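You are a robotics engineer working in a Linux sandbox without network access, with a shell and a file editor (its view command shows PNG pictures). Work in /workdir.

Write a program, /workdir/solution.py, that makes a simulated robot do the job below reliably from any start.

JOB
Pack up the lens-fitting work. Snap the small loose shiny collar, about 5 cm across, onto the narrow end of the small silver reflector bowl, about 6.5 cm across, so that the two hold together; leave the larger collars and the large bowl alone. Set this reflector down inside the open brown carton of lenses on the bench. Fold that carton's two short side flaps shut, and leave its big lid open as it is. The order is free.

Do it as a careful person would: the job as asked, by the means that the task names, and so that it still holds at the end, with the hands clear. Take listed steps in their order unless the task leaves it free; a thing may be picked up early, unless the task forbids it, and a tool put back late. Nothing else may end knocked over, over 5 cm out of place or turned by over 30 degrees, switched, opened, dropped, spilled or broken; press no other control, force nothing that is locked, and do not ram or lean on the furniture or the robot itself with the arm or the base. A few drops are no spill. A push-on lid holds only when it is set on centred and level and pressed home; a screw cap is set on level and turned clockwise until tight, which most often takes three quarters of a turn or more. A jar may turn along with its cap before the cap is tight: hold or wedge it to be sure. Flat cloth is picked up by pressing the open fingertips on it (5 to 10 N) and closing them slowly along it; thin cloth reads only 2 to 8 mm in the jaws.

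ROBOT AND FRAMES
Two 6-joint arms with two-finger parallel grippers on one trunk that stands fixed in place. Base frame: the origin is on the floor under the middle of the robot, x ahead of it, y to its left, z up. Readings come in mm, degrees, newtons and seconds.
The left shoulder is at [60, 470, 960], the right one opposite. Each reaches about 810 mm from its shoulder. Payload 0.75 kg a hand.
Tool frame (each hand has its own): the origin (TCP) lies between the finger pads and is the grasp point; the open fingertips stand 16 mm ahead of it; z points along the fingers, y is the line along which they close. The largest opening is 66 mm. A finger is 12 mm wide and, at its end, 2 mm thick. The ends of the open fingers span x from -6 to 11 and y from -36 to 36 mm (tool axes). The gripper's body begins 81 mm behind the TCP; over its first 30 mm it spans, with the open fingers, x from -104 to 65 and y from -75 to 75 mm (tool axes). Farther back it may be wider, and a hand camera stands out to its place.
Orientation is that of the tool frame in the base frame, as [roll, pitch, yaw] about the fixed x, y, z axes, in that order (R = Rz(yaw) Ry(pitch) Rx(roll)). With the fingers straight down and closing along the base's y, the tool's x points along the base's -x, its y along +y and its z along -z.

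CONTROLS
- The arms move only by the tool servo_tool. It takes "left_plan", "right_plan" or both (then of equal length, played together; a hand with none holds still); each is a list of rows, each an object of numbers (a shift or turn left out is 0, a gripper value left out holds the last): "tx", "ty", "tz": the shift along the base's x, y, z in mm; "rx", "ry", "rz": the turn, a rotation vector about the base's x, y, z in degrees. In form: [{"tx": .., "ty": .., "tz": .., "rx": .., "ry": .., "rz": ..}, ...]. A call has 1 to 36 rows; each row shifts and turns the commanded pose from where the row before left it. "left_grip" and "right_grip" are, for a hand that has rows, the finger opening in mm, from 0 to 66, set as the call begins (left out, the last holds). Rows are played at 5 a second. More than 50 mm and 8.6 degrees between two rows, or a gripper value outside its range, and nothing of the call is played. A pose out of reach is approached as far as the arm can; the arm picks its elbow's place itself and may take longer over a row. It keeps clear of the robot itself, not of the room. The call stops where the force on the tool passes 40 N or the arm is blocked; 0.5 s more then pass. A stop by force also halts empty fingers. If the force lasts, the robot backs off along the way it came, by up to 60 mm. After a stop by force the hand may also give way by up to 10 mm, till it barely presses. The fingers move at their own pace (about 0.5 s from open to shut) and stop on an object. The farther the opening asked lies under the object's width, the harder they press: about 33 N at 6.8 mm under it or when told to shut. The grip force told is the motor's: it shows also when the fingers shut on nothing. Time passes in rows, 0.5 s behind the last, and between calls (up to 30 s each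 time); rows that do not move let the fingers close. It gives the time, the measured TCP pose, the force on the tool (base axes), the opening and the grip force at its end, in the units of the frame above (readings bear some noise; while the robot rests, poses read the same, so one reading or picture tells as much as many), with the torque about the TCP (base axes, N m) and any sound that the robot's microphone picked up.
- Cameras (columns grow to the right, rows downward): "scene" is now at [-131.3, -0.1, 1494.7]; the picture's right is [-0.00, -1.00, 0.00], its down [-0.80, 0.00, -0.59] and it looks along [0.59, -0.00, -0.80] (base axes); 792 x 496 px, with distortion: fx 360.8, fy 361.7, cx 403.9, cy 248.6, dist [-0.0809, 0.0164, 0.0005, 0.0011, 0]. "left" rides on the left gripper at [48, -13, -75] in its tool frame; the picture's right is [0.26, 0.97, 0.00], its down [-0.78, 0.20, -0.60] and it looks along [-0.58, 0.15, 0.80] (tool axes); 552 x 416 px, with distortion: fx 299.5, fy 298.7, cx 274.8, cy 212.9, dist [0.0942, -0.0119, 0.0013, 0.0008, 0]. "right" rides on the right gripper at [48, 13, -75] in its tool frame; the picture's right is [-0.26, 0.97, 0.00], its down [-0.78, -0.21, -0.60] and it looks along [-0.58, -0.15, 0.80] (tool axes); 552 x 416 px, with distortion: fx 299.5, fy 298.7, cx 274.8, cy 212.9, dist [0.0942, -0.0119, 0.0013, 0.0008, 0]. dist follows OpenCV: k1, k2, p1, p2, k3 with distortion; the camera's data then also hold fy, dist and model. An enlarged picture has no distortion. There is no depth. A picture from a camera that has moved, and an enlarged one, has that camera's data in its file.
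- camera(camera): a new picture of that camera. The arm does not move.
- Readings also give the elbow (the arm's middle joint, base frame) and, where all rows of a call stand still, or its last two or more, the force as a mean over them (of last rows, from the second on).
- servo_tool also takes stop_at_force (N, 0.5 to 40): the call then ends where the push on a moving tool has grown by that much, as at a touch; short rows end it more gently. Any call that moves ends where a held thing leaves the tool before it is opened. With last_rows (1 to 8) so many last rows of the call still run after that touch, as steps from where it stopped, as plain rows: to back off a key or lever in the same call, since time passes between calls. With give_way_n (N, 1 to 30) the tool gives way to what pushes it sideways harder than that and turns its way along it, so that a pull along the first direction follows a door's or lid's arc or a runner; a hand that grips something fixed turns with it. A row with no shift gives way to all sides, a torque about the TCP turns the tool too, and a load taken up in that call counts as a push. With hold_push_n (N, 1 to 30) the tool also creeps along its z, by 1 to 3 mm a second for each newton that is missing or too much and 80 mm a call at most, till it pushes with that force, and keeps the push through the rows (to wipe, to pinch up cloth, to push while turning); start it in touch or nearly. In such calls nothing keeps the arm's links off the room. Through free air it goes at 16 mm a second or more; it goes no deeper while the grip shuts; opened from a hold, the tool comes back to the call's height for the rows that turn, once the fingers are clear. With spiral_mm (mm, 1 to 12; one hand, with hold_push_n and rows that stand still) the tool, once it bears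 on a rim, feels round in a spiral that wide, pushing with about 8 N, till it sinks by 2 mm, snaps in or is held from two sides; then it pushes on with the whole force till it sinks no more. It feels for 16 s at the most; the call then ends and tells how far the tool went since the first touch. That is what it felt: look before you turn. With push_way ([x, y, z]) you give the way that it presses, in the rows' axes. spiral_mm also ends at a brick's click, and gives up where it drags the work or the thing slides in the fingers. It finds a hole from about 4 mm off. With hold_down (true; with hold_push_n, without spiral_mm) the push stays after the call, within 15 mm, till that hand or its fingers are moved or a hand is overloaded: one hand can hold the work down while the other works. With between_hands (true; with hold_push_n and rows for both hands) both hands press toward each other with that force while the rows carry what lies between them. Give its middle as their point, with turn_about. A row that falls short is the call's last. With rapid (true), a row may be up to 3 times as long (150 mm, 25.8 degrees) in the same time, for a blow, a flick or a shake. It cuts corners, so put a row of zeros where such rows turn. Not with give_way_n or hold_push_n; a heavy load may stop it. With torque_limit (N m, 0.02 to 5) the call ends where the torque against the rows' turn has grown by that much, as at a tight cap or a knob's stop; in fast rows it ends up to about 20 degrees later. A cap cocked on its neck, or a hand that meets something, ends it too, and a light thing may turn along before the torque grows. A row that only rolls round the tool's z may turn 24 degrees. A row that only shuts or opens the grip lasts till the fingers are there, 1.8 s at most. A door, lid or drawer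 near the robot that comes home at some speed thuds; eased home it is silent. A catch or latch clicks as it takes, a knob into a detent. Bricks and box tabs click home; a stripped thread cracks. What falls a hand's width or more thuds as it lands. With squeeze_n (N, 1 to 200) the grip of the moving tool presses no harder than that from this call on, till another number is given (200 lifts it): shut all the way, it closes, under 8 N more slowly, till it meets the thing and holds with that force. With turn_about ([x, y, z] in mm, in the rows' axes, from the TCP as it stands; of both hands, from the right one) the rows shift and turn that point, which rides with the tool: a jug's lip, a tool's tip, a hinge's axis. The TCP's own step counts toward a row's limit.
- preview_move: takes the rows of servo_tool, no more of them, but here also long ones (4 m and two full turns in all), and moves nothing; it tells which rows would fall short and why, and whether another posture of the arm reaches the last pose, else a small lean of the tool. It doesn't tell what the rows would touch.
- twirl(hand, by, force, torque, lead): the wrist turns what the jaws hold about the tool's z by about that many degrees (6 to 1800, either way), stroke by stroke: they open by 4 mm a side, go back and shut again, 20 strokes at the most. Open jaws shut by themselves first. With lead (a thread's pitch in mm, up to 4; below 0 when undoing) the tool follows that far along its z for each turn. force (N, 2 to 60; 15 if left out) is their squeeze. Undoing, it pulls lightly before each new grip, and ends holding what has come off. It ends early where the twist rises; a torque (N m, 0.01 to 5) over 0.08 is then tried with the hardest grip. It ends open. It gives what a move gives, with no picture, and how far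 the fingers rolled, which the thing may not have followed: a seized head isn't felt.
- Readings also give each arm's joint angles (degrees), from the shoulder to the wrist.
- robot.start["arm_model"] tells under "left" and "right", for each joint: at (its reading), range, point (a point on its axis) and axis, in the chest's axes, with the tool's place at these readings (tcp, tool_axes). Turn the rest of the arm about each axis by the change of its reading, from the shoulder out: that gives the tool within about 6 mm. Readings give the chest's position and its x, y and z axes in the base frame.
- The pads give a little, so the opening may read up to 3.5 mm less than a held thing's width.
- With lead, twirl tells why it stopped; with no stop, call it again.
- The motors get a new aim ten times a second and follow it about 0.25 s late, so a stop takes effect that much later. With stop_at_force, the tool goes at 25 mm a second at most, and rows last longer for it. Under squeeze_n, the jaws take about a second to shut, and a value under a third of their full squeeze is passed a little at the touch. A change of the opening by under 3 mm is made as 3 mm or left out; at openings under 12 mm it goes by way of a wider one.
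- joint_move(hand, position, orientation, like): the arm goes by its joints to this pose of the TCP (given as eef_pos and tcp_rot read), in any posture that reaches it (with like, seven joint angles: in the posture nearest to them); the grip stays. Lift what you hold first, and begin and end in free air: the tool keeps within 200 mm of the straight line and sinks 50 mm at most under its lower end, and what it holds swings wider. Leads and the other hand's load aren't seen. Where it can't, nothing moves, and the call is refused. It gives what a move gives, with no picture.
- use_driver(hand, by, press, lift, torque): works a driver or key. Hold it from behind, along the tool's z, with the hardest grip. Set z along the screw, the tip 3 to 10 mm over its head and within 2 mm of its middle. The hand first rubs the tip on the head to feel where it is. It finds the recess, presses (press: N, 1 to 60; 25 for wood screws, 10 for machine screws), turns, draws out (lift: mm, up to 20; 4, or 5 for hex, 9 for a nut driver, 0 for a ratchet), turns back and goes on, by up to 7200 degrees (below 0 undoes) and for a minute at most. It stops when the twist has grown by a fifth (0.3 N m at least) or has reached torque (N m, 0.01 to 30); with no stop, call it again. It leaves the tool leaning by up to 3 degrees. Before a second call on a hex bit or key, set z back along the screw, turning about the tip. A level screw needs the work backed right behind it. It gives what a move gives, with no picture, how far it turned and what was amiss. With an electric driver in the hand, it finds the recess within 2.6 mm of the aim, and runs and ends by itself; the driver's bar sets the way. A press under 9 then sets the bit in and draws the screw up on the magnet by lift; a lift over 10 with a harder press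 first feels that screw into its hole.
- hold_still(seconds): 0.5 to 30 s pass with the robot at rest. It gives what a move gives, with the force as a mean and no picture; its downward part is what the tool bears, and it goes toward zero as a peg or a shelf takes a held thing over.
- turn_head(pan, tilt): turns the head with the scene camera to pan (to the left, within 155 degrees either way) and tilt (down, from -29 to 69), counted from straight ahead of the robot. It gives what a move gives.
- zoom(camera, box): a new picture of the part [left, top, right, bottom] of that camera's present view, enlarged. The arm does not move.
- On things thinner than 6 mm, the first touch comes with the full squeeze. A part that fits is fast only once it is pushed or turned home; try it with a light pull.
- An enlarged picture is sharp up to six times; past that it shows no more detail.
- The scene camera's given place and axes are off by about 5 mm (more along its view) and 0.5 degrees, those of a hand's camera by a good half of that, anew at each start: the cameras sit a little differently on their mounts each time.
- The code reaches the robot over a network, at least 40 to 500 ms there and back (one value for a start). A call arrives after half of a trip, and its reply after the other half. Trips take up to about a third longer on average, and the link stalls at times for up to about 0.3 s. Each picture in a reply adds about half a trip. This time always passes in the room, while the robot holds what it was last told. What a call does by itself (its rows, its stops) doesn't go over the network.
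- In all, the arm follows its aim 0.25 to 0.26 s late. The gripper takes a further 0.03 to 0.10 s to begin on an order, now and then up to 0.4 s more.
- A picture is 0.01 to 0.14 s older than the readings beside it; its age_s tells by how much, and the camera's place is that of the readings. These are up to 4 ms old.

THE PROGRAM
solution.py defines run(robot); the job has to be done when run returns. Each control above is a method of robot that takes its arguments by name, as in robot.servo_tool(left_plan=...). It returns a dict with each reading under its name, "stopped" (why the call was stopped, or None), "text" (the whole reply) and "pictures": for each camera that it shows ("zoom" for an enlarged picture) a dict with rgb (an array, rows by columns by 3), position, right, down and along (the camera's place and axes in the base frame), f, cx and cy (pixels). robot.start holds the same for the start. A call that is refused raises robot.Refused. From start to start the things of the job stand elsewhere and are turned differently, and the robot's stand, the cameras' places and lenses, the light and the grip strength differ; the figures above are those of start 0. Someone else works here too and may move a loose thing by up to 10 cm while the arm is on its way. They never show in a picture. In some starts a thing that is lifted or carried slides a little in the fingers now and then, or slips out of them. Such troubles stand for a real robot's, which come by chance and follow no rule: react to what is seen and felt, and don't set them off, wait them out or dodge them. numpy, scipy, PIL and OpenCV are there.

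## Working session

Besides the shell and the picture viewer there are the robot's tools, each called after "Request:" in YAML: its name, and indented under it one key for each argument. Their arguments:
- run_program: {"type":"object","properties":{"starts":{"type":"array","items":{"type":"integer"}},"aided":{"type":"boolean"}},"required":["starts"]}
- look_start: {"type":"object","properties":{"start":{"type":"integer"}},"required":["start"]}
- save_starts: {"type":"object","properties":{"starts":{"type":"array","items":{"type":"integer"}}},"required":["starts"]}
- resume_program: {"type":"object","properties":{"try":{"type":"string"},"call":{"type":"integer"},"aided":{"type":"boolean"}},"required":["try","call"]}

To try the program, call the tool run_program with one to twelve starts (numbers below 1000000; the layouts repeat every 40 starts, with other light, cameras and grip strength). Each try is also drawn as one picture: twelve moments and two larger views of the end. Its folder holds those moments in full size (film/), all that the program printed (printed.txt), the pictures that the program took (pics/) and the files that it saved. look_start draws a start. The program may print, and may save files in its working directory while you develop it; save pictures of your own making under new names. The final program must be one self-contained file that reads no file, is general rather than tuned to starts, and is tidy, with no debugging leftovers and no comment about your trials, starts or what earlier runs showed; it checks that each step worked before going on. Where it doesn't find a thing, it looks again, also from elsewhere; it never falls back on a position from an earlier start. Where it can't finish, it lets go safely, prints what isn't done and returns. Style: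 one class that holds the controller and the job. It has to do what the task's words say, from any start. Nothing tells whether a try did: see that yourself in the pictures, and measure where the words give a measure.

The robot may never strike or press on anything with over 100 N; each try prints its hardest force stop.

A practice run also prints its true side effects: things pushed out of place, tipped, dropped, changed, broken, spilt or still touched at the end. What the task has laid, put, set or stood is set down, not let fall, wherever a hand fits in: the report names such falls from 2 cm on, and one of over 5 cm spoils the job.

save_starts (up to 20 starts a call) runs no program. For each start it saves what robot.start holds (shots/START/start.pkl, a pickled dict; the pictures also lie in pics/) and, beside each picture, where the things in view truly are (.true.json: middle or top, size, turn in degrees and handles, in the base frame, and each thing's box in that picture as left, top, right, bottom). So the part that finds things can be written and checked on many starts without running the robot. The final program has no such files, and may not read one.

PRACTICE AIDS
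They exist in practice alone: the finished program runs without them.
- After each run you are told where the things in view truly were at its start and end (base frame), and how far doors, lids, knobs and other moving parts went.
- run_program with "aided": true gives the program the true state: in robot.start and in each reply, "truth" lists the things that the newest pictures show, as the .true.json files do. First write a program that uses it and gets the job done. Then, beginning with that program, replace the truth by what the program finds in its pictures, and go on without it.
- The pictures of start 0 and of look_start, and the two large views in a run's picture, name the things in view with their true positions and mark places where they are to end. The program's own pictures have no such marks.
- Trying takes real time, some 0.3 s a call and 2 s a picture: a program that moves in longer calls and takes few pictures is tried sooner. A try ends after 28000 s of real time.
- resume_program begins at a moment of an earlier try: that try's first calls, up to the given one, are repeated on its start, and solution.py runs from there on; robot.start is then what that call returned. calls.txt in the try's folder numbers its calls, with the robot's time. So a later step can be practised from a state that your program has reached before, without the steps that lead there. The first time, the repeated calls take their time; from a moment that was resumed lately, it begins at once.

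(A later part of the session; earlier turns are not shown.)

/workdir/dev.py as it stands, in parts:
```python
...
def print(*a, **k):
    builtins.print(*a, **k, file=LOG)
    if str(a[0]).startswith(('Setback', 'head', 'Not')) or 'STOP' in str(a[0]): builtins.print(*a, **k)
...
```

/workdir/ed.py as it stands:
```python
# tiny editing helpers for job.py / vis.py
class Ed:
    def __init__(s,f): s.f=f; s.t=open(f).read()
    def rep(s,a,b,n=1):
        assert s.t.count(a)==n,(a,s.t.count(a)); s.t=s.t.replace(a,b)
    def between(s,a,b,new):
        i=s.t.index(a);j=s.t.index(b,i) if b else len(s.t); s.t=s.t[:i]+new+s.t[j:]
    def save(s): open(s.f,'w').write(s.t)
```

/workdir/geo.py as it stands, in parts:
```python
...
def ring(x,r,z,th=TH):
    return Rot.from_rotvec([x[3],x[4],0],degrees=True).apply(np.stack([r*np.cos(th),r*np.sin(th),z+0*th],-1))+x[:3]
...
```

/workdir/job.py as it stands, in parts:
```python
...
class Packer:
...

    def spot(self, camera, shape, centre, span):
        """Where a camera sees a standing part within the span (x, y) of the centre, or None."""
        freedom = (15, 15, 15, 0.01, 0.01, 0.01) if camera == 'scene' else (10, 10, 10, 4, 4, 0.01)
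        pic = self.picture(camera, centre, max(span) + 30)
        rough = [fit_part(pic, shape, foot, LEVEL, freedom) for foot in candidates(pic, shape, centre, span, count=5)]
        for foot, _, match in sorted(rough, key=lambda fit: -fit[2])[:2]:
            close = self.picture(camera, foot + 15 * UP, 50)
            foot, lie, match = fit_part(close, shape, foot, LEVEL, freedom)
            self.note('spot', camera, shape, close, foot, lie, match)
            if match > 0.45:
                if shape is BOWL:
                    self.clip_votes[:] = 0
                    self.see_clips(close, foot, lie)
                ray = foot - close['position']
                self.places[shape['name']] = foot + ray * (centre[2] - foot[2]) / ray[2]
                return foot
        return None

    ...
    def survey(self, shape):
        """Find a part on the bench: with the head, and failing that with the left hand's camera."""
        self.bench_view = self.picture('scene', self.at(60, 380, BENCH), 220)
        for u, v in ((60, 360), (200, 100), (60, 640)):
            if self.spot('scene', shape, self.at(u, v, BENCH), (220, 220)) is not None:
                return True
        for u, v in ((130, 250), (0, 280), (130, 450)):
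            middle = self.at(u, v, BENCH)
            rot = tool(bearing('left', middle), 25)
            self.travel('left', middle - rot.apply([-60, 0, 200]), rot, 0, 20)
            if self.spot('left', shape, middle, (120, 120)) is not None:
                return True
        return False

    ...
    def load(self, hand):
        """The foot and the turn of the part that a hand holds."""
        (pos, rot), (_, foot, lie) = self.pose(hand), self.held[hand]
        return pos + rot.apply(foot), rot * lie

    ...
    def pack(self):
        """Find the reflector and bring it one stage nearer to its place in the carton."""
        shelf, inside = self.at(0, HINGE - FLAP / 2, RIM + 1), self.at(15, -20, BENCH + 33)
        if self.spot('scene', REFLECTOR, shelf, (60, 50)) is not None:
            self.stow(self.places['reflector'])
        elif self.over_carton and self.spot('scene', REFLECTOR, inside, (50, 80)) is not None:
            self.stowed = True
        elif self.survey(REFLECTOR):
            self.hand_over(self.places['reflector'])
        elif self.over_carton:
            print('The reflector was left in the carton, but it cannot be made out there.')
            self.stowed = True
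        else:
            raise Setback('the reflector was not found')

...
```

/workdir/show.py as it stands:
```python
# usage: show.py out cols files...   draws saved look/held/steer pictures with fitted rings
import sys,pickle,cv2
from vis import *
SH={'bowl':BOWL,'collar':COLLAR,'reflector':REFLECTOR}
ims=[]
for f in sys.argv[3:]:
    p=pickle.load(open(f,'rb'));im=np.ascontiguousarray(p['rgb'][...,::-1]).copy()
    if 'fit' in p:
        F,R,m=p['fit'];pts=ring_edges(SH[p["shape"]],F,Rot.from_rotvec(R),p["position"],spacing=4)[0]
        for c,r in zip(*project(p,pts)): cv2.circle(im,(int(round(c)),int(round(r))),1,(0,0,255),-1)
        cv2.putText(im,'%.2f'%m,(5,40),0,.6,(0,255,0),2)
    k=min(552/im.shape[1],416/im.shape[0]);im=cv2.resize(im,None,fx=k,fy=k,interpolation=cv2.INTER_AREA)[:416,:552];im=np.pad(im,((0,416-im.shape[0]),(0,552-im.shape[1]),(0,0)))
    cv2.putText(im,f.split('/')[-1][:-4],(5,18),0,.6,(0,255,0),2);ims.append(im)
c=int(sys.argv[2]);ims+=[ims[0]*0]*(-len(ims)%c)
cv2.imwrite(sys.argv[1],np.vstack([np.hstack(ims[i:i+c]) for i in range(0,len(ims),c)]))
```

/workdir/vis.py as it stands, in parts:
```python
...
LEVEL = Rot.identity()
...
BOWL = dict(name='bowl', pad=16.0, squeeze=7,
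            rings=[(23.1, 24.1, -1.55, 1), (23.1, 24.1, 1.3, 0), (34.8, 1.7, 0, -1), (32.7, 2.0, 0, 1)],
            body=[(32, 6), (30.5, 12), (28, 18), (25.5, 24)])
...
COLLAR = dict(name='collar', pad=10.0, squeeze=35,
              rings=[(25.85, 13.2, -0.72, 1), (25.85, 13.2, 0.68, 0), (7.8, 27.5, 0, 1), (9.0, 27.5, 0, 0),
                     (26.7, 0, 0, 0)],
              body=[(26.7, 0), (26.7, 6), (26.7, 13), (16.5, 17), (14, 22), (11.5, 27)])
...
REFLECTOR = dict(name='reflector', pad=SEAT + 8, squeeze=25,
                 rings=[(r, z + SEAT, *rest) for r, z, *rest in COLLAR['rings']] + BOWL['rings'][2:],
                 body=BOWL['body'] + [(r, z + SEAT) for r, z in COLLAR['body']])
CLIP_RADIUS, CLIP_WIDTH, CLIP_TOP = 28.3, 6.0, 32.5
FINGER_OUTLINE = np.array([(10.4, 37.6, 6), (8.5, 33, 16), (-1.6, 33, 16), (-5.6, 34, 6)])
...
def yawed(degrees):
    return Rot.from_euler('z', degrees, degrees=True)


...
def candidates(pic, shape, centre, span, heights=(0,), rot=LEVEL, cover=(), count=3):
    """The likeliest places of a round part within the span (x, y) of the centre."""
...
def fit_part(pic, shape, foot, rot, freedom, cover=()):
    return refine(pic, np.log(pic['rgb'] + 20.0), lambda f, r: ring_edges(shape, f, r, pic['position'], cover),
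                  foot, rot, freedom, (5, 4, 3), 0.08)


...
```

View /workdir/runs/026_start9/film.png

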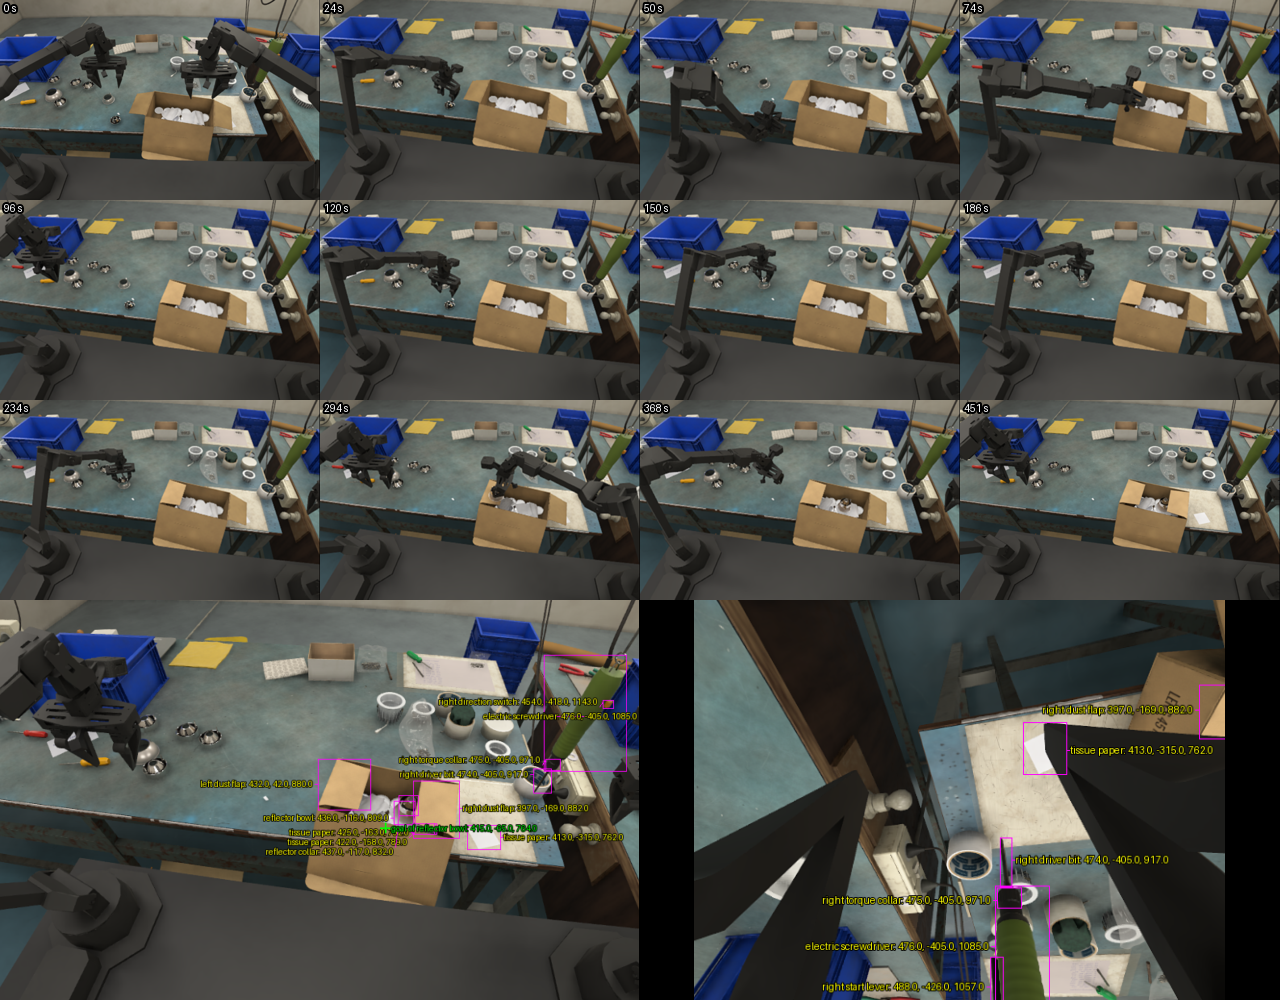

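```bash
cd /workdir && for d in runs/026*; do echo $d; tail -n +1 $d/log.txt | sed -n '/ stow /,$p' | grep -E 'spot|cannot' | cut -c1-150; done; ls runs/026*/h*_r110.pkl
```

```text
runs/026_start25
#295 43 spot reflector [ 488.2 -110.9  787.8] [0. 0.] 0.40 | bowl [[485.0, -109.0, 809.0], -179.0, 3]
#302 47 spot reflector [ 515.2 -117.5  759.6] [ 0. -0.] 0.36 | bowl [[485.0, -109.0, 809.0], -179.0, 3]
The reflector was left in the carton, but it cannot be made out there.
runs/026_start27
The reflector was left in the carton, but it cannot be made out there.
runs/026_start3
#266 42 spot reflector [ 480.1 -123.2  792.1] [0. 0.] 0.39 | bowl [[480.0, -117.0, 809.0], -177.0, 4]
#288 54 spot reflector [669.4 465.  761.7] [ 0.2 -1.1] 0.32 | bowl [[480.0, -117.0, 809.0], -177.0, 4]
The reflector was left in the carton, but it cannot be made out there.
runs/026_start4
The reflector was left in the carton, but it cannot be made out there.
runs/026_start5
The reflector was left in the carton, but it cannot be made out there.
runs/026_start7
#290 49 spot reflector [ 421.5 -157.6  798. ] [0. 0.] 0.49 | bowl [[425.0, -152.0, 809.0], -169.0, 2]
runs/026_start8
#276 44 spot reflector [ 423.3 -156.6  793.6] [0. 0.] 0.57 | bowl [[425.0, -150.0, 809.0], -179.0, 2]
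runs/026_start9
#222 37 spot reflector [ 432.7 -122.5  794.4] [0. 0.] 0.43 | bowl [[433.0, -119.0, 809.0], 2.0, 3]
The reflector was left in the carton, but it cannot be made out there.
runs/026_start25/h294_r110.pkl
runs/026_start27/h285_r110.pkl
runs/026_start3/h265_r110.pkl
runs/026_start4/h233_r110.pkl
runs/026_start5/h286_r110.pkl
runs/026_start7/h289_r110.pkl
runs/026_start8/h275_r110.pkl
runs/026_start9/h221_r110.pkl
```

```bash
cd /workdir && python3 show.py v/f.png 3 runs/026_start25/43_spot*.pkl runs/026_start3/42_spot*.pkl runs/026_start9/37_spot*.pkl runs/026_start27/h285_r110.pkl runs/026_start4/h233_r110.pkl runs/026_start5/h286_r110.pkl
```

```text
(no output)
```

View /workdir/v/f.png

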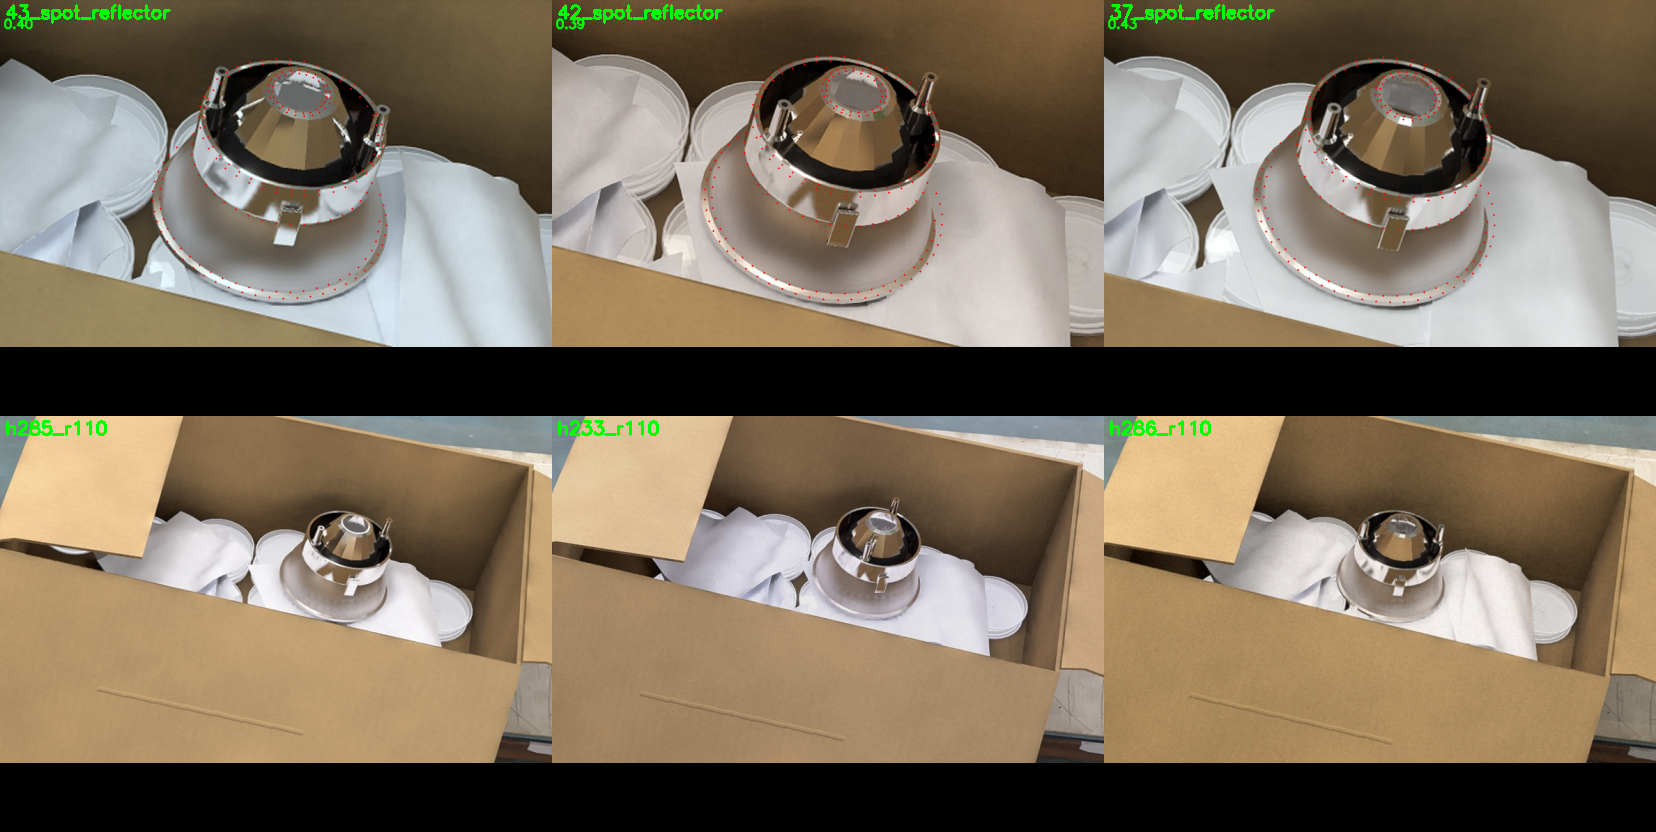

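```bash
cd /workdir && cat > t7.py <<'E'
import pickle,glob,re,time
from vis import *
np.set_printoptions(precision=1,suppress=True)
P=dict(REFLECTOR,rings=REFLECTOR['rings'][:-2]+[(34.8,1.7,0,0),(32.7,2.0,0,0)])
def test(f,shape,free):
    p=pickle.load(open(f,'rb'));t=p['truth']['lens carton']['centre'] if 'lens carton' in p['truth'] else None
    c=np.array([t[0],t[1],0])+yawed(-10).apply([15,-20,793])
    fits=[fit_part(p,shape,g,LEVEL,free) for g in candidates(p,shape,c,(50,80),count=5)]
    fits=[fit_part(p,shape,a,b,free) for a,b,m in sorted(fits,key=lambda x:-x[2])[:2]]
    F,R,m=max(fits,key=lambda x:x[2]);return '%.2f'%m,F-p['truth'].get('reflector bowl',{'centre':0})['centre'],R.as_rotvec(degrees=True)[:2]
for d in sorted(glob.glob('runs/026*')):
    f=glob.glob(d+'/h*_r110.pkl')[0];n=int(f.split('/h')[1][:3])
    e=[g for g in sorted(glob.glob(d+'/h*_r90.pkl')) if int(g.split('/h')[1][:3])<n-30][0]
    e2=[g for g in sorted(glob.glob(d+'/h*_r190.pkl'))][3]
    print(d[9:],*test(f,REFLECTOR,(15,15,15,4,4,.01)),'|',*test(f,P,(15,15,15,4,4,.01)),'| empty',test(e2,P,(15,15,15,4,4,.01))[0])
E
python3 t7.py
```

```text
start25 0.48 [ -5.   -0.8 -13.8] [0.6 3.2] | 0.23 [ 18.5  -6.1 -20. ] [-1.4 -1. ] | empty 0.12
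start27 0.15 [ 14.1  17.5 -14.5] [2.3 4.2] | 0.60 [  0.4   1.6 -15.6] [2.5 3. ] | empty 0.11
start3 0.56 [ -2.1  -4.3 -15.2] [3.1 2.5] | 0.23 [ 23.8  -3.1 -18.3] [-1.8 -1.7] | empty 0.11
start4 0.17 [ 25.5  18.7 -18.6] [ 4.6 -1.7] | 0.21 [-14.1  16.9 -17.4] [ 2.  -1.5] | empty 0.10
start5 0.18 [-19.  -24.9 -15.6] [3.9 3.6] | 0.19 [-45.  -10.2  -8.1] [-5.2 -1. ] | empty 0.11
start7 0.55 [ -1.   -5.7 -16.2] [1.1 2.7] | 0.58 [ -1.3  -5.7 -15.8] [1. 3.] | empty 0.10
start8 0.65 [ -0.7  -6.5 -17.5] [0.9 1.9] | 0.70 [ -0.7  -6.6 -17.5] [0.7 1.9] | empty 0.12
start9 0.55 [  0.7  -2.4 -16.7] [2.1 1.5] | 0.64 [  0.1  -2.2 -16.4] [2.3 2.5] | empty 0.12
```

```bash
cd /workdir && python3 - <<'E'
t=open('t7.py').read()
t=t[:t.index('for d in')]+'''
R=REFLECTOR['rings']
def signs(*s): return dict(REFLECTOR,rings=[(*r[:3],k) for r,k in zip(R,s)])
V=[signs(1,0,0,0,0,0,0),signs(1,0,0,0,0,1,0),signs(1,-1,0,0,0,0,0),signs(1,0,0,0,0,0,1)]
for d in sorted(glob.glob('runs/026*')):
    f=glob.glob(d+'/h*_r110.pkl')[0]
    e2=[g for g in sorted(glob.glob(d+'/h*_r190.pkl'))][3]
    print(d[9:],[test(f,v,(15,15,15,4,4,.01))[0] for v in V],'| empty',test(e2,V[0],(15,15,15,4,4,.01))[0])
'''
open('t7.py','w').write(t)
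E
python3 t7.py
```

```text
start25 ['0.58', '0.52', '0.54', '0.55'] | empty 0.13
start27 ['0.60', '0.58', '0.58', '0.56'] | empty 0.09
start3 ['0.66', '0.60', '0.62', '0.63'] | empty 0.12
start4 ['0.62', '0.58', '0.60', '0.59'] | empty 0.11
start5 ['0.56', '0.52', '0.52', '0.53'] | empty 0.12
start7 ['0.58', '0.52', '0.52', '0.57'] | empty 0.11
start8 ['0.70', '0.61', '0.63', '0.69'] | empty 0.12
start9 ['0.64', '0.57', '0.60', '0.60'] | empty 0.09
```

```bash
cd /workdir && python3 - <<'E'
from ed import Ed
e=Ed('vis.py')
e.rep("CLIP_RADIUS, CLIP_WIDTH","PACKED = dict(REFLECTOR, rings=REFLECTOR['rings'][:1] + [(*ring[:3], 0) for ring in REFLECTOR['rings'][1:]])\nCLIP_RADIUS, CLIP_WIDTH")
e.save()
e=Ed('job.py')
e.rep('''    def spot(self, camera, shape, centre, span):
        """Where a camera sees a standing part within the span (x, y) of the centre, or None."""
        freedom = (15, 15, 15, 0.01, 0.01, 0.01) if camera == 'scene' else (10, 10, 10, 4, 4, 0.01)
''','''    def spot(self, camera, shape, centre, span, tilt=0.01):
        """Where a camera sees a standing part within the span (x, y) of the centre, or None."""
        freedom = (15, 15, 15, tilt, tilt, 0.01)
''')
e.rep("self.spot('left', shape, middle, (120, 120))","self.spot('left', shape, middle, (120, 120), 4)")
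e.rep("self.spot('scene', REFLECTOR, inside, (50, 80))","self.spot('scene', PACKED, inside, (50, 80), 4)")
e.save()
E
cat > t8.py <<'E'
import pickle,glob,re,time
from vis import *
np.set_printoptions(precision=1,suppress=True)
def test(p,c,shape,free):
    fits=[fit_part(p,shape,g,LEVEL,free) for g in candidates(p,shape,c,(60,50),count=5)]
    ok=[np.linalg.norm((f[0]-p['truth']['reflector bowl']['centre'])[:2])<15 for f in fits]
    return '%.2f@%d'%(max(f[2] for f in fits),ok.index(True) if any(ok) else -1)
for f in sorted(glob.glob('runs/02[1-6]*/h*_r90.pkl')):
    p=pickle.load(open(f,'rb'));T=p['truth']
    if abs(T['reflector bowl']['centre'][2]-897)>3: continue
    t=T['lens carton']['centre'];c=np.array([t[0],t[1],0])+yawed(-10).apply([0,106,882.5])
    print(f[5:],[test(p,c,s,(15,15,15,k,k,.01)) for s in (REFLECTOR,PACKED) for k in (.01,4)])
E
python3 t8.py
```

```text
021_start12/h481_r90.pkl ['0.66@0', '0.70@0', '0.66@0', '0.70@0']
021_start2/h365_r90.pkl ['0.56@0', '0.70@0', '0.57@0', '0.70@0']
021_start6/h212_r90.pkl ['0.59@0', '0.71@0', '0.59@0', '0.71@0']
024_start1/h237_r90.pkl ['0.63@0', '0.71@0', '0.62@0', '0.71@0']
024_start2/h217_r90.pkl ['0.57@0', '0.71@0', '0.56@0', '0.72@0']
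024_start25/h213_r90.pkl ['0.61@0', '0.71@0', '0.63@0', '0.71@0']
024_start27/h267_r90.pkl ['0.58@0', '0.70@0', '0.58@0', '0.70@0']
024_start35/h211_r90.pkl ['0.67@0', '0.70@0', '0.67@0', '0.71@0']
024_start38/h221_r90.pkl ['0.60@0', '0.70@0', '0.61@0', '0.72@0']
026_start25/h235_r90.pkl ['0.63@0', '0.74@0', '0.63@0', '0.73@0']
026_start27/h226_r90.pkl ['0.60@0', '0.69@0', '0.60@0', '0.69@0']
026_start3/h205_r90.pkl ['0.70@0', '0.72@0', '0.70@0', '0.73@0']
026_start4/h171_r90.pkl ['0.60@0', '0.69@0', '0.61@0', '0.69@0']
026_start5/h220_r90.pkl ['0.54@0', '0.67@0', '0.54@0', '0.68@0']
026_start7/h240_r90.pkl ['0.68@0', '0.69@0', '0.69@0', '0.70@0']
026_start8/h221_r90.pkl ['0.70@0', '0.73@0', '0.70@0', '0.74@0']
026_start9/h172_r90.pkl ['0.63@0', '0.71@0', '0.63@0', '0.71@0']
```

```bash
cd /workdir && cat > t9.py <<'E'
import pickle,glob,re,time
from vis import *
from multiprocessing import Pool
SH={'bowl':BOWL,'collar':COLLAR,'reflector':REFLECTOR}
def one(f):
    p=pickle.load(open(f,'rb'))
    if 'pose' in p: return None
    F,_,m=p['fit'];s=p['shape'];t=p['truth'].get('reflector '+('collar' if s=='collar' else 'bowl'))
    true=t is not None and np.linalg.norm((F-t['centre'])[:2])<22
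    a=fit_part(p,SH[s],F,LEVEL,(15,15,15,.01,.01,.01));b=fit_part(p,SH[s],F,LEVEL,(15,15,15,4,4,.01))
    return s,true,a[2],b[2],np.linalg.norm(a[0]-b[0]),f
R=[r for r in Pool(8).map(one,sorted(glob.glob('runs/02[1-6]*/*_spot_*.pkl'))) if r]
for s in SH:
    for true in (True,False):
        x=np.array([r[2:5] for r in R if r[:2]==(s,true)])
        if len(x): print(s,true,len(x),'min',x.min(0).round(2),'med',np.median(x,0).round(2),'max',x.max(0).round(2))
print([(r[5],round(r[2],2),round(r[3],2)) for r in R if not r[1]])
E
nproc; time python3 t9.py
```

```text
2
bowl True 91 min [0.56 0.58 0.03] med [0.75 0.76 1.34] max [0.84 0.86 3.7 ]
collar True 91 min [0.61 0.66 0.3 ] med [0.67 0.71 3.26] max [0.72 0.74 6.4 ]
collar False 10 min [0.62 0.68 0.27] med [0.64 0.68 3.62] max [0.7  0.72 5.32]
reflector True 39 min [0.39 0.52 0.17] med [0.67 0.72 1.35] max [0.74 0.77 6.26]
reflector False 1 min [ 0.35  0.5  33.13] med [ 0.35  0.5  33.13] max [ 0.35  0.5  33.13]
[('runs/021_start2/01_spot_collar.pkl', np.float64(0.67), np.float64(0.71)), ('runs/021_start27/01_spot_collar.pkl', np.float64(0.62), np.float64(0.68)), ('runs/022_start27/01_spot_collar.pkl', np.float64(0.62), np.float64(0.68)), ('runs/023_start27/01_spot_collar.pkl', np.float64(0.63), np.float64(0.68)), ('runs/024_start1/01_spot_collar.pkl', np.float64(0.64), np.float64(0.68)), ('runs/024_start2/01_spot_collar.pkl', np.float64(0.69), np.float64(0.72)), ('runs/024_start27/01_spot_collar.pkl', np.float64(0.64), np.float64(0.68)), ('runs/026_start25/47_spot_reflector.pkl', np.float64(0.35), np.float64(0.5)), ('runs/026_start27/01_spot_collar.pkl', np.float64(0.63), np.float64(0.68)), ('runs/026_start7/01_spot_collar.pkl', np.float64(0.69), np.float64(0.72)), ('runs/026_start8/01_spot_collar.pkl', np.float64(0.7),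 np.float64(0.71))]
real	0m45.307s
user	1m25.354s
sys	0m3.488s
```

```bash
cd /workdir && python3 - <<'E'
from ed import Ed
e=Ed('job.py')
e.rep("self.spot('scene', REFLECTOR, shelf, (60, 50))","self.spot('scene', REFLECTOR, shelf, (60, 50), 4)")
e.save()
E
cat vis.py job.py dev.py > solution.py && python3 -c "import solution"
```

```text
(no output)
```

Request:
run_program:
  starts: [50,51,53,54,55,57,58,59,60,61,62,63]
  aided: true

```text
start 50: the program ran to its end; ended at 440 s after 296 calls; force stops 0; side effects: none; picture: runs/027_start50/film.png
truly, at the start (base frame, mm): reflector bowl middle [613.0, 236.0, 776.0], turned -56.0 degrees; lens carton top [462.0, -68.0, 764.0], turned -90.0 degrees; right dust flap middle [428.0, -255.0, 870.0], turned to 196.1 degrees (shut 0.0, open 190.0); left dust flap middle [495.0, 121.0, 869.0], turned to 193.4 degrees (shut 0.0, open 190.0); lens carton lid middle [330.0, -44.0, 819.0], turned to 232.2 degrees (shut 0.0, open 190.0); lens middle [405.0, -134.0, 790.0], turned -83.0 degrees; lens middle [407.0, -134.0, 787.0], turned -76.0 degrees; lens middle [407.0, -135.0, 784.0], turned -87.0 degrees; lens middle [389.0, -179.0, 779.0], turned -59.0 degrees; lens middle [405.0, -134.0, 781.0], turned -23.0 degrees; lens middle [406.0, -135.0, 778.0], turned -66.0 degrees; lens middle [390.0, -182.0, 776.0], turned -60.0 degrees; lens middle [415.0, -85.0, 787.0], turned -73.0 degrees; lens middle [415.0, -87.0, 784.0], turned -78.0 degrees; lens middle [406.0, -133.0, 775.0], turned -82.0 degrees; lens middle [408.0, -136.0, 772.0], turned -88.0 degrees
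truly, at the end (base frame, mm): reflector bowl middle [482.0, -123.0, 809.0], turned -179.0 degrees; lens carton top [463.0, -68.0, 764.0], turned -90.0 degrees; right dust flap middle [444.0, -172.0, 882.0], turned to -0.0 degrees (shut 0.0, open 190.0); left dust flap middle [480.0, 39.0, 880.0], turned to -0.0 degrees (shut 0.0, open 190.0); right direction switch middle [504.0, -418.0, 1143.0], slid to -0.0 (shut 0.0, open 10.0); electric screwdriver middle [526.0, -405.0, 1085.0], turned -60.0 degrees; right start lever middle [538.0, -426.0, 1057.0], turned to -0.0 degrees (shut 0.0, open 4.0); right torque collar middle [525.0, -405.0, 971.0], turned to 60.0 degrees (shut 0.0, open 200.0); right driver bit middle [524.0, -405.0, 917.0], turned to -0.0 degrees (shut 0.0, open 360.0); tissue paper middle [463.0, -315.0, 762.0], its own corners [[424.0, -296.0, 762.0], [445.0, -355.0, 762.0], [503.0, -333.0, 762.0], [482.0, -275.0, 762.0]], 100% lying open
truly, parts that move: right dust flap turns from 0 (shut) to 190 (open) degrees: 196.1 at the start, -0 to 197.3 on the way, -0 at the end; left dust flap turns from 0 (shut) to 190 (open) degrees: 193.4 at the start, -0 to 193.4 on the way, -0 at the end; lens carton lid turns from 0 (shut) to 190 (open) degrees: 232.2 at the start, 232.2 to 233.9 on the way, 233.9 at the end; right direction switch slides from 0 (shut) to 10 (open) mm: -0 at the start, -0 to -0 on the way, -0 at the end; right torque collar turns from 0 (shut) to 200 (open) degrees: 60 at the start, 60 to 60 on the way, 60 at the end; right driver bit turns from 0 (shut) to 360 (open) degrees: -0 at the start, -0 to -0 on the way, -0 at the end; right start lever turns from 0 (shut) to 4 (open) degrees: -0 at the start, -0 to -0 on the way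, -0 at the end
head [ 4.1  0.4 -7.4] flaps {1: 2.0, -1: 0.0} skew [array([-2.7,  0.6,  0. ]), array([1.8, 0.4, 0. ])] {'left': array([ 0. ,  0. , -0.8]), 'right': array([-1.7, -5.4, -0.2])}

start 51: the program ran to its end; ended at 553 s after 377 calls; force stops 0; side effects: none; picture: runs/027_start51/film.png
truly, at the start (base frame, mm): reflector bowl middle [647.0, 276.0, 776.0], turned -116.0 degrees; lens carton top [412.0, -118.0, 764.0], turned -90.0 degrees; right dust flap middle [378.0, -305.0, 870.0], turned to 196.1 degrees (shut 0.0, open 190.0); left dust flap middle [445.0, 71.0, 869.0], turned to 193.4 degrees (shut 0.0, open 190.0); lens carton lid middle [280.0, -94.0, 819.0], turned to 232.2 degrees (shut 0.0, open 190.0); lens middle [355.0, -184.0, 790.0], turned -83.0 degrees; lens middle [357.0, -184.0, 787.0], turned -76.0 degrees; lens middle [357.0, -185.0, 784.0], turned -87.0 degrees; lens middle [365.0, -135.0, 787.0], turned -73.0 degrees; lens carton middle [412.0, -117.0, 820.0], turned -100.0 degrees; lens middle [355.0, -183.0, 781.0], turned -23.0 degrees; lens middle [365.0, -137.0, 784.0], turned -78.0 degrees; lens middle [356.0, -185.0, 778.0], turned -66.0 degrees; lens middle [339.0, -229.0, 779.0], turned -59.0 degrees; tissue paper middle [420.0, -160.0, 793.0], its own corners [[377.0, -144.0, 793.0], [394.0, -198.0, 792.0], [462.0, -175.0, 791.0], [445.0, -122.0, 793.0]], 100% lying open; lens middle [366.0, -135.0, 781.0], turned -77.0 degrees
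truly, at the end (base frame, mm): reflector bowl middle [435.0, -171.0, 809.0], turned -10.0 degrees; right dust flap middle [393.0, -222.0, 882.0], turned to -0.0 degrees (shut 0.0, open 190.0); left dust flap middle [430.0, -12.0, 880.0], turned to -0.0 degrees (shut 0.0, open 190.0); right direction switch middle [454.0, -468.0, 1143.0], slid to -0.0 (shut 0.0, open 10.0); electric screwdriver middle [476.0, -455.0, 1085.0], turned -60.0 degrees; right start lever middle [488.0, -476.0, 1057.0], turned to -0.0 degrees (shut 0.0, open 4.0); right torque collar middle [475.0, -455.0, 971.0], turned to 60.0 degrees (shut 0.0, open 200.0); right driver bit middle [475.0, -455.0, 917.0], turned to -0.0 degrees (shut 0.0, open 360.0); tissue paper middle [414.0, -365.0, 762.0], its own corners [[374.0, -346.0, 762.0], [395.0, -405.0, 762.0], [453.0, -383.0, 762.0], [432.0, -325.0, 762.0]], 100% lying open; lens middle [355.0, -183.0, 790.0], turned -83.0 degrees; lens middle [358.0, -184.0, 787.0], turned -76.0 degrees; lens middle [357.0, -185.0, 784.0], turned -87.0 degrees; tissue paper middle [421.0, -214.0, 792.0], its own corners [[383.0, -185.0, 795.0], [380.0, -239.0, 795.0], [458.0, -240.0, 781.0], [462.0, -189.0, 790.0]], 100% lying open; lens middle [356.0, -183.0, 781.0], turned -23.0 degrees; tissue paper middle [418.0, -208.0, 790.0], its own corners [[372.0, -187.0, 795.0], [380.0, -237.0, 777.0], [465.0, -230.0, 785.0], [452.0, -175.0, 785.0]], 98% lying open; reflector collar middle [436.0, -172.0, 832.0], turned 97.0 degrees
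truly, parts that move: right dust flap turns from 0 (shut) to 190 (open) degrees: 196.1 at the start, -0 to 197.2 on the way, -0 at the end; left dust flap turns from 0 (shut) to 190 (open) degrees: 193.4 at the start, -0 to 193.4 on the way, -0 at the end; lens carton lid turns from 0 (shut) to 190 (open) degrees: 232.2 at the start, 232.2 to 233.9 on the way, 233.9 at the end; right direction switch slides from 0 (shut) to 10 (open) mm: -0 at the start, -0 to -0 on the way, -0 at the end; right torque collar turns from 0 (shut) to 200 (open) degrees: 60 at the start, 60 to 60 on the way, 60 at the end; right driver bit turns from 0 (shut) to 360 (open) degrees: -0 at the start, -0 to -0 on the way, -0 at the end; right start lever turns from 0 (shut) to 4 (open) degrees: -0 at the start, -0 to -0 on the way, -0 at the end
Setback: the bowl is not where it was seen
head [-12.7   7.2  10.2] flaps {1: 0.0, -1: 0.0} skew [array([-1.2, -1.2, -0. ]), array([-2.3,  1.2,  0. ])] {'left': array([0. , 0. , 1.5]), 'right': array([ 3.2, -2.1, -3. ])}

start 53: the program ran to its end; ended at 454 s after 310 calls; force stops 0; side effects: none; picture: runs/027_start53/film.png
truly, at the start (base frame, mm): reflector bowl middle [629.0, 260.0, 776.0], turned -4.0 degrees; lens carton top [412.0, -118.0, 764.0], turned -90.0 degrees; right dust flap middle [378.0, -305.0, 870.0], turned to 196.1 degrees (shut 0.0, open 190.0); left dust flap middle [445.0, 71.0, 869.0], turned to 193.4 degrees (shut 0.0, open 190.0); lens carton lid middle [280.0, -94.0, 819.0], turned to 232.2 degrees (shut 0.0, open 190.0); lens middle [355.0, -184.0, 790.0], turned -83.0 degrees; lens carton middle [412.0, -117.0, 820.0], turned -100.0 degrees; lens middle [357.0, -184.0, 787.0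], turned -76.0 degrees; lens middle [365.0, -135.0, 787.0], turned -73.0 degrees; lens middle [357.0, -185.0, 784.0], turned -87.0 degrees; lens middle [365.0, -137.0, 784.0], turned -78.0 degrees; lens middle [355.0, -183.0, 781.0], turned -23.0 degrees; lens middle [415.0, -144.0, 792.0], turned -88.0 degrees; lens middle [366.0, -135.0, 781.0], turned -77.0 degrees; tissue paper middle [420.0, -160.0, 793.0], its own corners [[377.0, -144.0, 793.0], [394.0, -198.0, 792.0], [462.0, -175.0, 791.0], [445.0, -122.0, 793.0]], 100% lying open; lens middle [356.0, -185.0, 778.0], turned -66.0 degrees
truly, at the end (base frame, mm): reflector bowl middle [432.0, -159.0, 809.0], turned 172.0 degrees; right dust flap middle [393.0, -222.0, 882.0], turned to -0.0 degrees (shut 0.0, open 190.0); left dust flap middle [431.0, -12.0, 880.0], turned to -0.0 degrees (shut 0.0, open 190.0); right direction switch middle [454.0, -468.0, 1143.0], slid to -0.0 (shut 0.0, open 10.0); electric screwdriver middle [476.0, -455.0, 1085.0], turned -60.0 degrees; right start lever middle [488.0, -476.0, 1057.0], turned to -0.0 degrees (shut 0.0, open 4.0); right torque collar middle [475.0, -455.0, 971.0], turned to 60.0 degrees (shut 0.0, open 200.0); right driver bit middle [475.0, -455.0, 917.0], turned to -0.0 degrees (shut 0.0, open 360.0); tissue paper middle [414.0, -365.0, 762.0], its own corners [[374.0, -346.0, 762.0], [395.0, -405.0, 762.0], [453.0, -383.0, 762.0], [432.0, -325.0, 762.0]], 100% lying open; lens middle [356.0, -183.0, 790.0], turned -83.0 degrees; lens middle [358.0, -184.0, 787.0], turned -76.0 degrees; tissue paper middle [422.0, -217.0, 793.0], its own corners [[385.0, -188.0, 799.0], [380.0, -239.0, 788.0], [459.0, -242.0, 778.0], [464.0, -195.0, 798.0]], 95%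 lying open; lens middle [357.0, -185.0, 784.0], turned -87.0 degrees; lens middle [356.0, -183.0, 781.0], turned -23.0 degrees; tissue paper middle [419.0, -211.0, 789.0], its own corners [[373.0, -188.0, 794.0], [380.0, -235.0, 771.0], [464.0, -235.0, 784.0], [457.0, -178.0, 789.0]], 94% lying open; reflector collar middle [433.0, -159.0, 832.0], turned 97.0 degrees
truly, parts that move: right dust flap turns from 0 (shut) to 190 (open) degrees: 196.1 at the start, -0 to 197.3 on the way, -0 at the end; left dust flap turns from 0 (shut) to 190 (open) degrees: 193.4 at the start, -0 to 193.4 on the way, -0 at the end; lens carton lid turns from 0 (shut) to 190 (open) degrees: 232.2 at the start, 232.2 to 232.9 on the way, 232.9 at the end; right direction switch slides from 0 (shut) to 10 (open) mm: -0 at the start, -0 to -0 on the way, -0 at the end; right torque collar turns from 0 (shut) to 200 (open) degrees: 60 at the start, 60 to 60 on the way, 60 at the end; right driver bit turns from 0 (shut) to 360 (open) degrees: -0 at the start, -0 to -0 on the way, -0 at the end; right start lever turns from 0 (shut) to 4 (open) degrees: -0 at the start, -0 to -0 on the way, -0 at the end
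head [-12.5  -4.6   9.3] flaps {1: 0.0, -1: 0.0} skew [array([-5.5,  2. , -0.1]), array([-2.9, -1.9, -0. ])] {'left': array([ 0. ,  0. , -3.5]), 'right': array([-3.3, -4.5, -3.8])}

start 54: the program ran to its end; ended at 500 s after 345 calls; force stops 0; side effects: none; picture: runs/027_start54/film.png
truly, at the start (base frame, mm): reflector bowl middle [622.0, 219.0, 776.0], turned 80.0 degrees; lens carton top [462.0, -68.0, 764.0], turned -90.0 degrees; right dust flap middle [428.0, -255.0, 870.0], turned to 196.1 degrees (shut 0.0, open 190.0); left dust flap middle [495.0, 121.0, 869.0], turned to 193.4 degrees (shut 0.0, open 190.0); lens carton lid middle [330.0, -44.0, 819.0], turned to 232.2 degrees (shut 0.0, open 190.0); lens middle [405.0, -134.0, 790.0], turned -83.0 degrees; lens middle [407.0, -134.0, 787.0], turned -76.0 degrees; lens middle [407.0, -135.0, 784.0], turned -87.0 degrees; lens middle [389.0, -179.0, 779.0], turned -59.0 degrees; lens middle [405.0, -134.0, 781.0], turned -23.0 degrees; lens middle [390.0, -182.0, 776.0], turned -60.0 degrees; lens middle [406.0, -135.0, 778.0], turned -66.0 degrees; lens middle [388.0, -181.0, 773.0], turned -82.0 degrees; lens middle [415.0, -85.0, 787.0], turned -73.0 degrees; lens middle [406.0, -133.0, 775.0], turned -82.0 degrees; lens middle [415.0, -87.0, 784.0], turned -78.0 degrees
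truly, at the end (base frame, mm): reflector bowl middle [483.0, -103.0, 809.0], turned 10.0 degrees; right dust flap middle [444.0, -171.0, 882.0], turned to -0.0 degrees (shut 0.0, open 190.0); left dust flap middle [480.0, 39.0, 880.0], turned to -0.0 degrees (shut 0.0, open 190.0); right direction switch middle [504.0, -418.0, 1143.0], slid to -0.0 (shut 0.0, open 10.0); electric screwdriver middle [526.0, -405.0, 1085.0], turned -60.0 degrees; right start lever middle [538.0, -426.0, 1057.0], turned to -0.0 degrees (shut 0.0, open 4.0); right torque collar middle [525.0, -405.0, 971.0], turned to 60.0 degrees (shut 0.0, open 200.0); right driver bit middle [524.0, -405.0, 917.0], turned to -0.0 degrees (shut 0.0, open 360.0); tissue paper middle [463.0, -315.0, 762.0], its own corners [[424.0, -296.0, 762.0], [445.0, -355.0, 762.0], [503.0, -333.0, 762.0], [482.0, -275.0, 762.0]], 100% lying open
truly, parts that move: right dust flap turns from 0 (shut) to 190 (open) degrees: 196.1 at the start, -0 to 197.5 on the way, -0 at the end; left dust flap turns from 0 (shut) to 190 (open) degrees: 193.4 at the start, -0 to 193.4 on the way, -0 at the end; lens carton lid turns from 0 (shut) to 190 (open) degrees: 232.2 at the start, 232.2 to 233.9 on the way, 233.9 at the end; right direction switch slides from 0 (shut) to 10 (open) mm: -0 at the start, -0 to -0 on the way, -0 at the end; right torque collar turns from 0 (shut) to 200 (open) degrees: 60 at the start, 60 to 60 on the way, 60 at the end; right driver bit turns from 0 (shut) to 360 (open) degrees: -0 at the start, -0 to -0 on the way, -0 at the end; right start lever turns from 0 (shut) to 4 (open) degrees: -0 at the start, -0 to -0 on the way, -0 at the end
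Setback: the bowl is not where it was seen
head [ 3.5  5.  -1.5] flaps {1: 0.0, -1: 2.0} skew [array([-1.3, -0.8, -0. ]), array([-0.2, -1.4, -0. ])] {'left': array([ 0. ,  0. , -0.4]), 'right': array([-0.7,  0.2, -0.6])}

start 55: the program ran to its end; ended at 451 s after 283 calls; force stops 0; side effects: none; picture: runs/027_start55/film.png
truly, at the start (base frame, mm): reflector bowl middle [536.0, 367.0, 776.0], turned 97.0 degrees; lens carton top [462.0, -68.0, 764.0], turned -90.0 degrees; right dust flap middle [428.0, -255.0, 870.0], turned to 196.1 degrees (shut 0.0, open 190.0); left dust flap middle [495.0, 121.0, 869.0], turned to 193.4 degrees (shut 0.0, open 190.0); lens carton lid middle [330.0, -44.0, 819.0], turned to 232.2 degrees (shut 0.0, open 190.0); tuck flap middle [263.0, -33.0, 754.0], turned to 38.0 degrees (shut 0.0, open 100.0); lens carton middle [462.0, -68.0, 820.0], turned -100.0 degrees; tissue paper middle [434.0, -50.0, 786.0], its own corners [[410.0, -20.0, 779.0], [407.0, -75.0, 792.0], [457.0, -77.0, 796.0], [460.0, -22.0, 780.0]], 100% lying open; lens middle [465.0, -94.0, 792.0], turned -88.0 degrees; tissue paper middle [470.0, -110.0, 793.0], its own corners [[427.0, -94.0, 793.0], [444.0, -148.0, 792.0], [512.0, -126.0, 791.0], [495.0, -72.0, 793.0]], 100% lying open; lens middle [465.0, -95.0, 789.0], turned -33.0 degrees; lens middle [463.0, -96.0, 787.0], turned -14.0 degrees; lens middle [463.0, -96.0, 784.0], turned -63.0 degrees; lens middle [464.0, -96.0, 781.0], turned -71.0 degrees; reflector collar middle [460.0, 260.0, 774.0], turned -90.0 degrees; tissue paper middle [470.0, -160.0, 790.0], its own corners [[425.0, -136.0, 798.0], [431.0, -182.0, 770.0], [515.0, -185.0, 785.0], [509.0, -129.0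, 788.0]], 92% lying open
truly, at the end (base frame, mm): reflector bowl middle [487.0, -116.0, 809.0], turned 13.0 degrees; lens carton top [462.0, -68.0, 764.0], turned -90.0 degrees; right dust flap middle [443.0, -172.0, 882.0], turned to -0.0 degrees (shut 0.0, open 190.0); left dust flap middle [480.0, 38.0, 880.0], turned to -0.0 degrees (shut 0.0, open 190.0); right direction switch middle [504.0, -418.0, 1143.0], slid to -0.0 (shut 0.0, open 10.0); electric screwdriver middle [526.0, -405.0, 1085.0], turned -60.0 degrees; right start lever middle [538.0, -426.0, 1057.0], turned to -0.0 degrees (shut 0.0, open 4.0); right torque collar middle [525.0, -405.0, 971.0], turned to 60.0 degrees (shut 0.0, open 200.0); right driver bit middle [524.0, -405.0, 917.0], turned to -0.0 degrees (shut 0.0, open 360.0); tissue paper middle [463.0, -315.0, 762.0], its own corners [[424.0, -296.0, 762.0], [445.0, -355.0, 762.0], [503.0, -333.0, 762.0], [482.0, -275.0, 762.0]], 100% lying open
truly, parts that move: right dust flap turns from 0 (shut) to 190 (open) degrees: 196.1 at the start, -0 to 197.5 on the way, -0 at the end; left dust flap turns from 0 (shut) to 190 (open) degrees: 193.4 at the start, -0 to 193.4 on the way, -0 at the end; lens carton lid turns from 0 (shut) to 190 (open) degrees: 232.2 at the start, 232.2 to 234 on the way, 234 at the end; tuck flap turns from 0 (shut) to 100 (open) degrees: 38 at the start, 38 to 38 on the way, 38 at the end; right direction switch slides from 0 (shut) to 10 (open) mm: -0 at the start, -0 to -0 on the way, -0 at the end; right torque collar turns from 0 (shut) to 200 (open) degrees: 60 at the start, 60 to 60 on the way, 60 at the end; right driver bit turns from 0 (shut) to 360 (open) degrees: -0 at the start, -0 to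 -0 on the way, -0 at the end; right start lever turns from 0 (shut) to 4 (open) degrees: -0 at the start, -0 to -0 on the way, -0 at the end
head [-6.5  7.2  2.4] flaps {1: 2.0, -1: 0.0} skew [array([ 1.5, -0.1, -0. ]), array([-3.9, -5. ,  0. ])] {'left': array([ 0. ,  0. , -1.1]), 'right': array([-5.8,  2.7, -4.5])}

start 57: the program ran to its end; ended at 437 s after 301 calls; force stops 0; side effects: none; picture: runs/027_start57/film.png
truly, at the start (base frame, mm): reflector bowl middle [608.0, 243.0, 776.0], turned -124.0 degrees; lens carton top [462.0, -68.0, 764.0], turned -90.0 degrees; right dust flap middle [428.0, -255.0, 870.0], turned to 196.1 degrees (shut 0.0, open 190.0); left dust flap middle [495.0, 121.0, 869.0], turned to 193.4 degrees (shut 0.0, open 190.0); lens carton lid middle [330.0, -44.0, 819.0], turned to 232.2 degrees (shut 0.0, open 190.0); tuck flap middle [263.0, -33.0, 754.0], turned to 38.0 degrees (shut 0.0, open 100.0); lens carton middle [462.0, -68.0, 820.0], turned -100.0 degrees; tissue paper middle [434.0, -50.0, 786.0], its own corners [[410.0, -20.0, 779.0], [407.0, -75.0, 792.0], [457.0, -77.0, 796.0], [460.0, -22.0, 780.0]], 100% lying open; tissue paper middle [470.0, -110.0, 793.0], its own corners [[427.0, -94.0, 793.0], [444.0, -148.0, 792.0], [512.0, -126.0, 791.0], [495.0, -72.0, 793.0]], 100% lying open; tissue paper middle [470.0, -160.0, 790.0], its own corners [[425.0, -136.0, 798.0], [431.0, -182.0, 770.0], [515.0, -185.0, 785.0], [509.0, -129.0, 788.0]], 92% lying open; tissue paper middle [473.0, -166.0, 794.0], its own corners [[437.0, -136.0, 799.0], [430.0, -187.0, 788.0], [509.0, -192.0, 778.0], [516.0, -146.0, 800.0]], 94% lying open; tissue paper middle [487.0, -25.0, 786.0], its own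 corners [[444.0, 13.0, 784.0], [438.0, -47.0, 800.0], [531.0, -63.0, 790.0], [538.0, 1.0, 785.0]], 96% lying open; tissue paper middle [494.0, -26.0, 790.0], its own corners [[489.0, 25.0, 788.0], [442.0, -23.0, 790.0], [500.0, -75.0, 793.0], [546.0, -30.0, 785.0]], 99% lying open; lens middle [511.0, -101.0, 790.0], turned -21.0 degrees; lens middle [511.0, -104.0, 787.0], turned -67.0 degrees; tissue paper middle [488.0, -20.0, 782.0], its own corners [[432.0, -7.0, 778.0], [463.0, -66.0, 799.0], [545.0, -35.0, 784.0], [514.0, 29.0, 774.0]], 99% lying open
truly, at the end (base frame, mm): reflector bowl middle [487.0, -112.0, 809.0], turned 13.0 degrees; right dust flap middle [444.0, -172.0, 882.0], turned to -0.0 degrees (shut 0.0, open 190.0); left dust flap middle [480.0, 39.0, 880.0], turned to -0.0 degrees (shut 0.0, open 190.0); right direction switch middle [504.0, -418.0, 1143.0], slid to -0.0 (shut 0.0, open 10.0); electric screwdriver middle [526.0, -405.0, 1085.0], turned -60.0 degrees; right start lever middle [538.0, -426.0, 1057.0], turned to -0.0 degrees (shut 0.0, open 4.0); right torque collar middle [525.0, -405.0, 971.0], turned to 60.0 degrees (shut 0.0, open 200.0); right driver bit middle [524.0, -405.0, 917.0], turned to -0.0 degrees (shut 0.0, open 360.0); tissue paper middle [463.0, -315.0, 762.0], its own corners [[424.0, -296.0, 762.0], [445.0, -355.0, 762.0], [503.0, -333.0, 762.0], [482.0, -275.0, 762.0]], 100% lying open; tissue paper middle [510.0, 256.0, 762.0], its own corners [[501.0, 253.0, 764.0], [506.0, 247.0, 760.0], [519.0, 258.0, 760.0], [513.0, 265.0, 760.0]], 100% lying open
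truly, parts that move: right dust flap turns from 0 (shut) to 190 (open) degrees: 196.1 at the start, -0 to 197.5 on the way, -0 at the end; left dust flap turns from 0 (shut) to 190 (open) degrees: 193.4 at the start, -0 to 193.4 on the way, -0 at the end; lens carton lid turns from 0 (shut) to 190 (open) degrees: 232.2 at the start, 232.2 to 233.9 on the way, 233.9 at the end; tuck flap turns from 0 (shut) to 100 (open) degrees: 38 at the start, 38 to 38 on the way, 38 at the end; right direction switch slides from 0 (shut) to 10 (open) mm: -0 at the start, -0 to -0 on the way, -0 at the end; right torque collar turns from 0 (shut) to 200 (open) degrees: 60 at the start, 60 to 60 on the way, 60 at the end; right driver bit turns from 0 (shut) to 360 (open) degrees: -0 at the start, -0 to -0 on the way, -0 at the end; right start lever turns from 0 (shut) to 4 (open) degrees: -0 at the start, -0 to -0 on the way, -0 at the end
head [ -3.9 -16.2   6.1] flaps {1: 2.0, -1: 0.0} skew [array([1.6, 0.9, 0. ]), array([-3.2, -4.7, -0.1])] {'left': array([ 0. ,  0. , -0.5]), 'right': array([-4.3, -0.5, -3.8])}

start 58: the program ran to its end; ended at 434 s after 312 calls; force stops 0; side effects: none; picture: runs/027_start58/film.png
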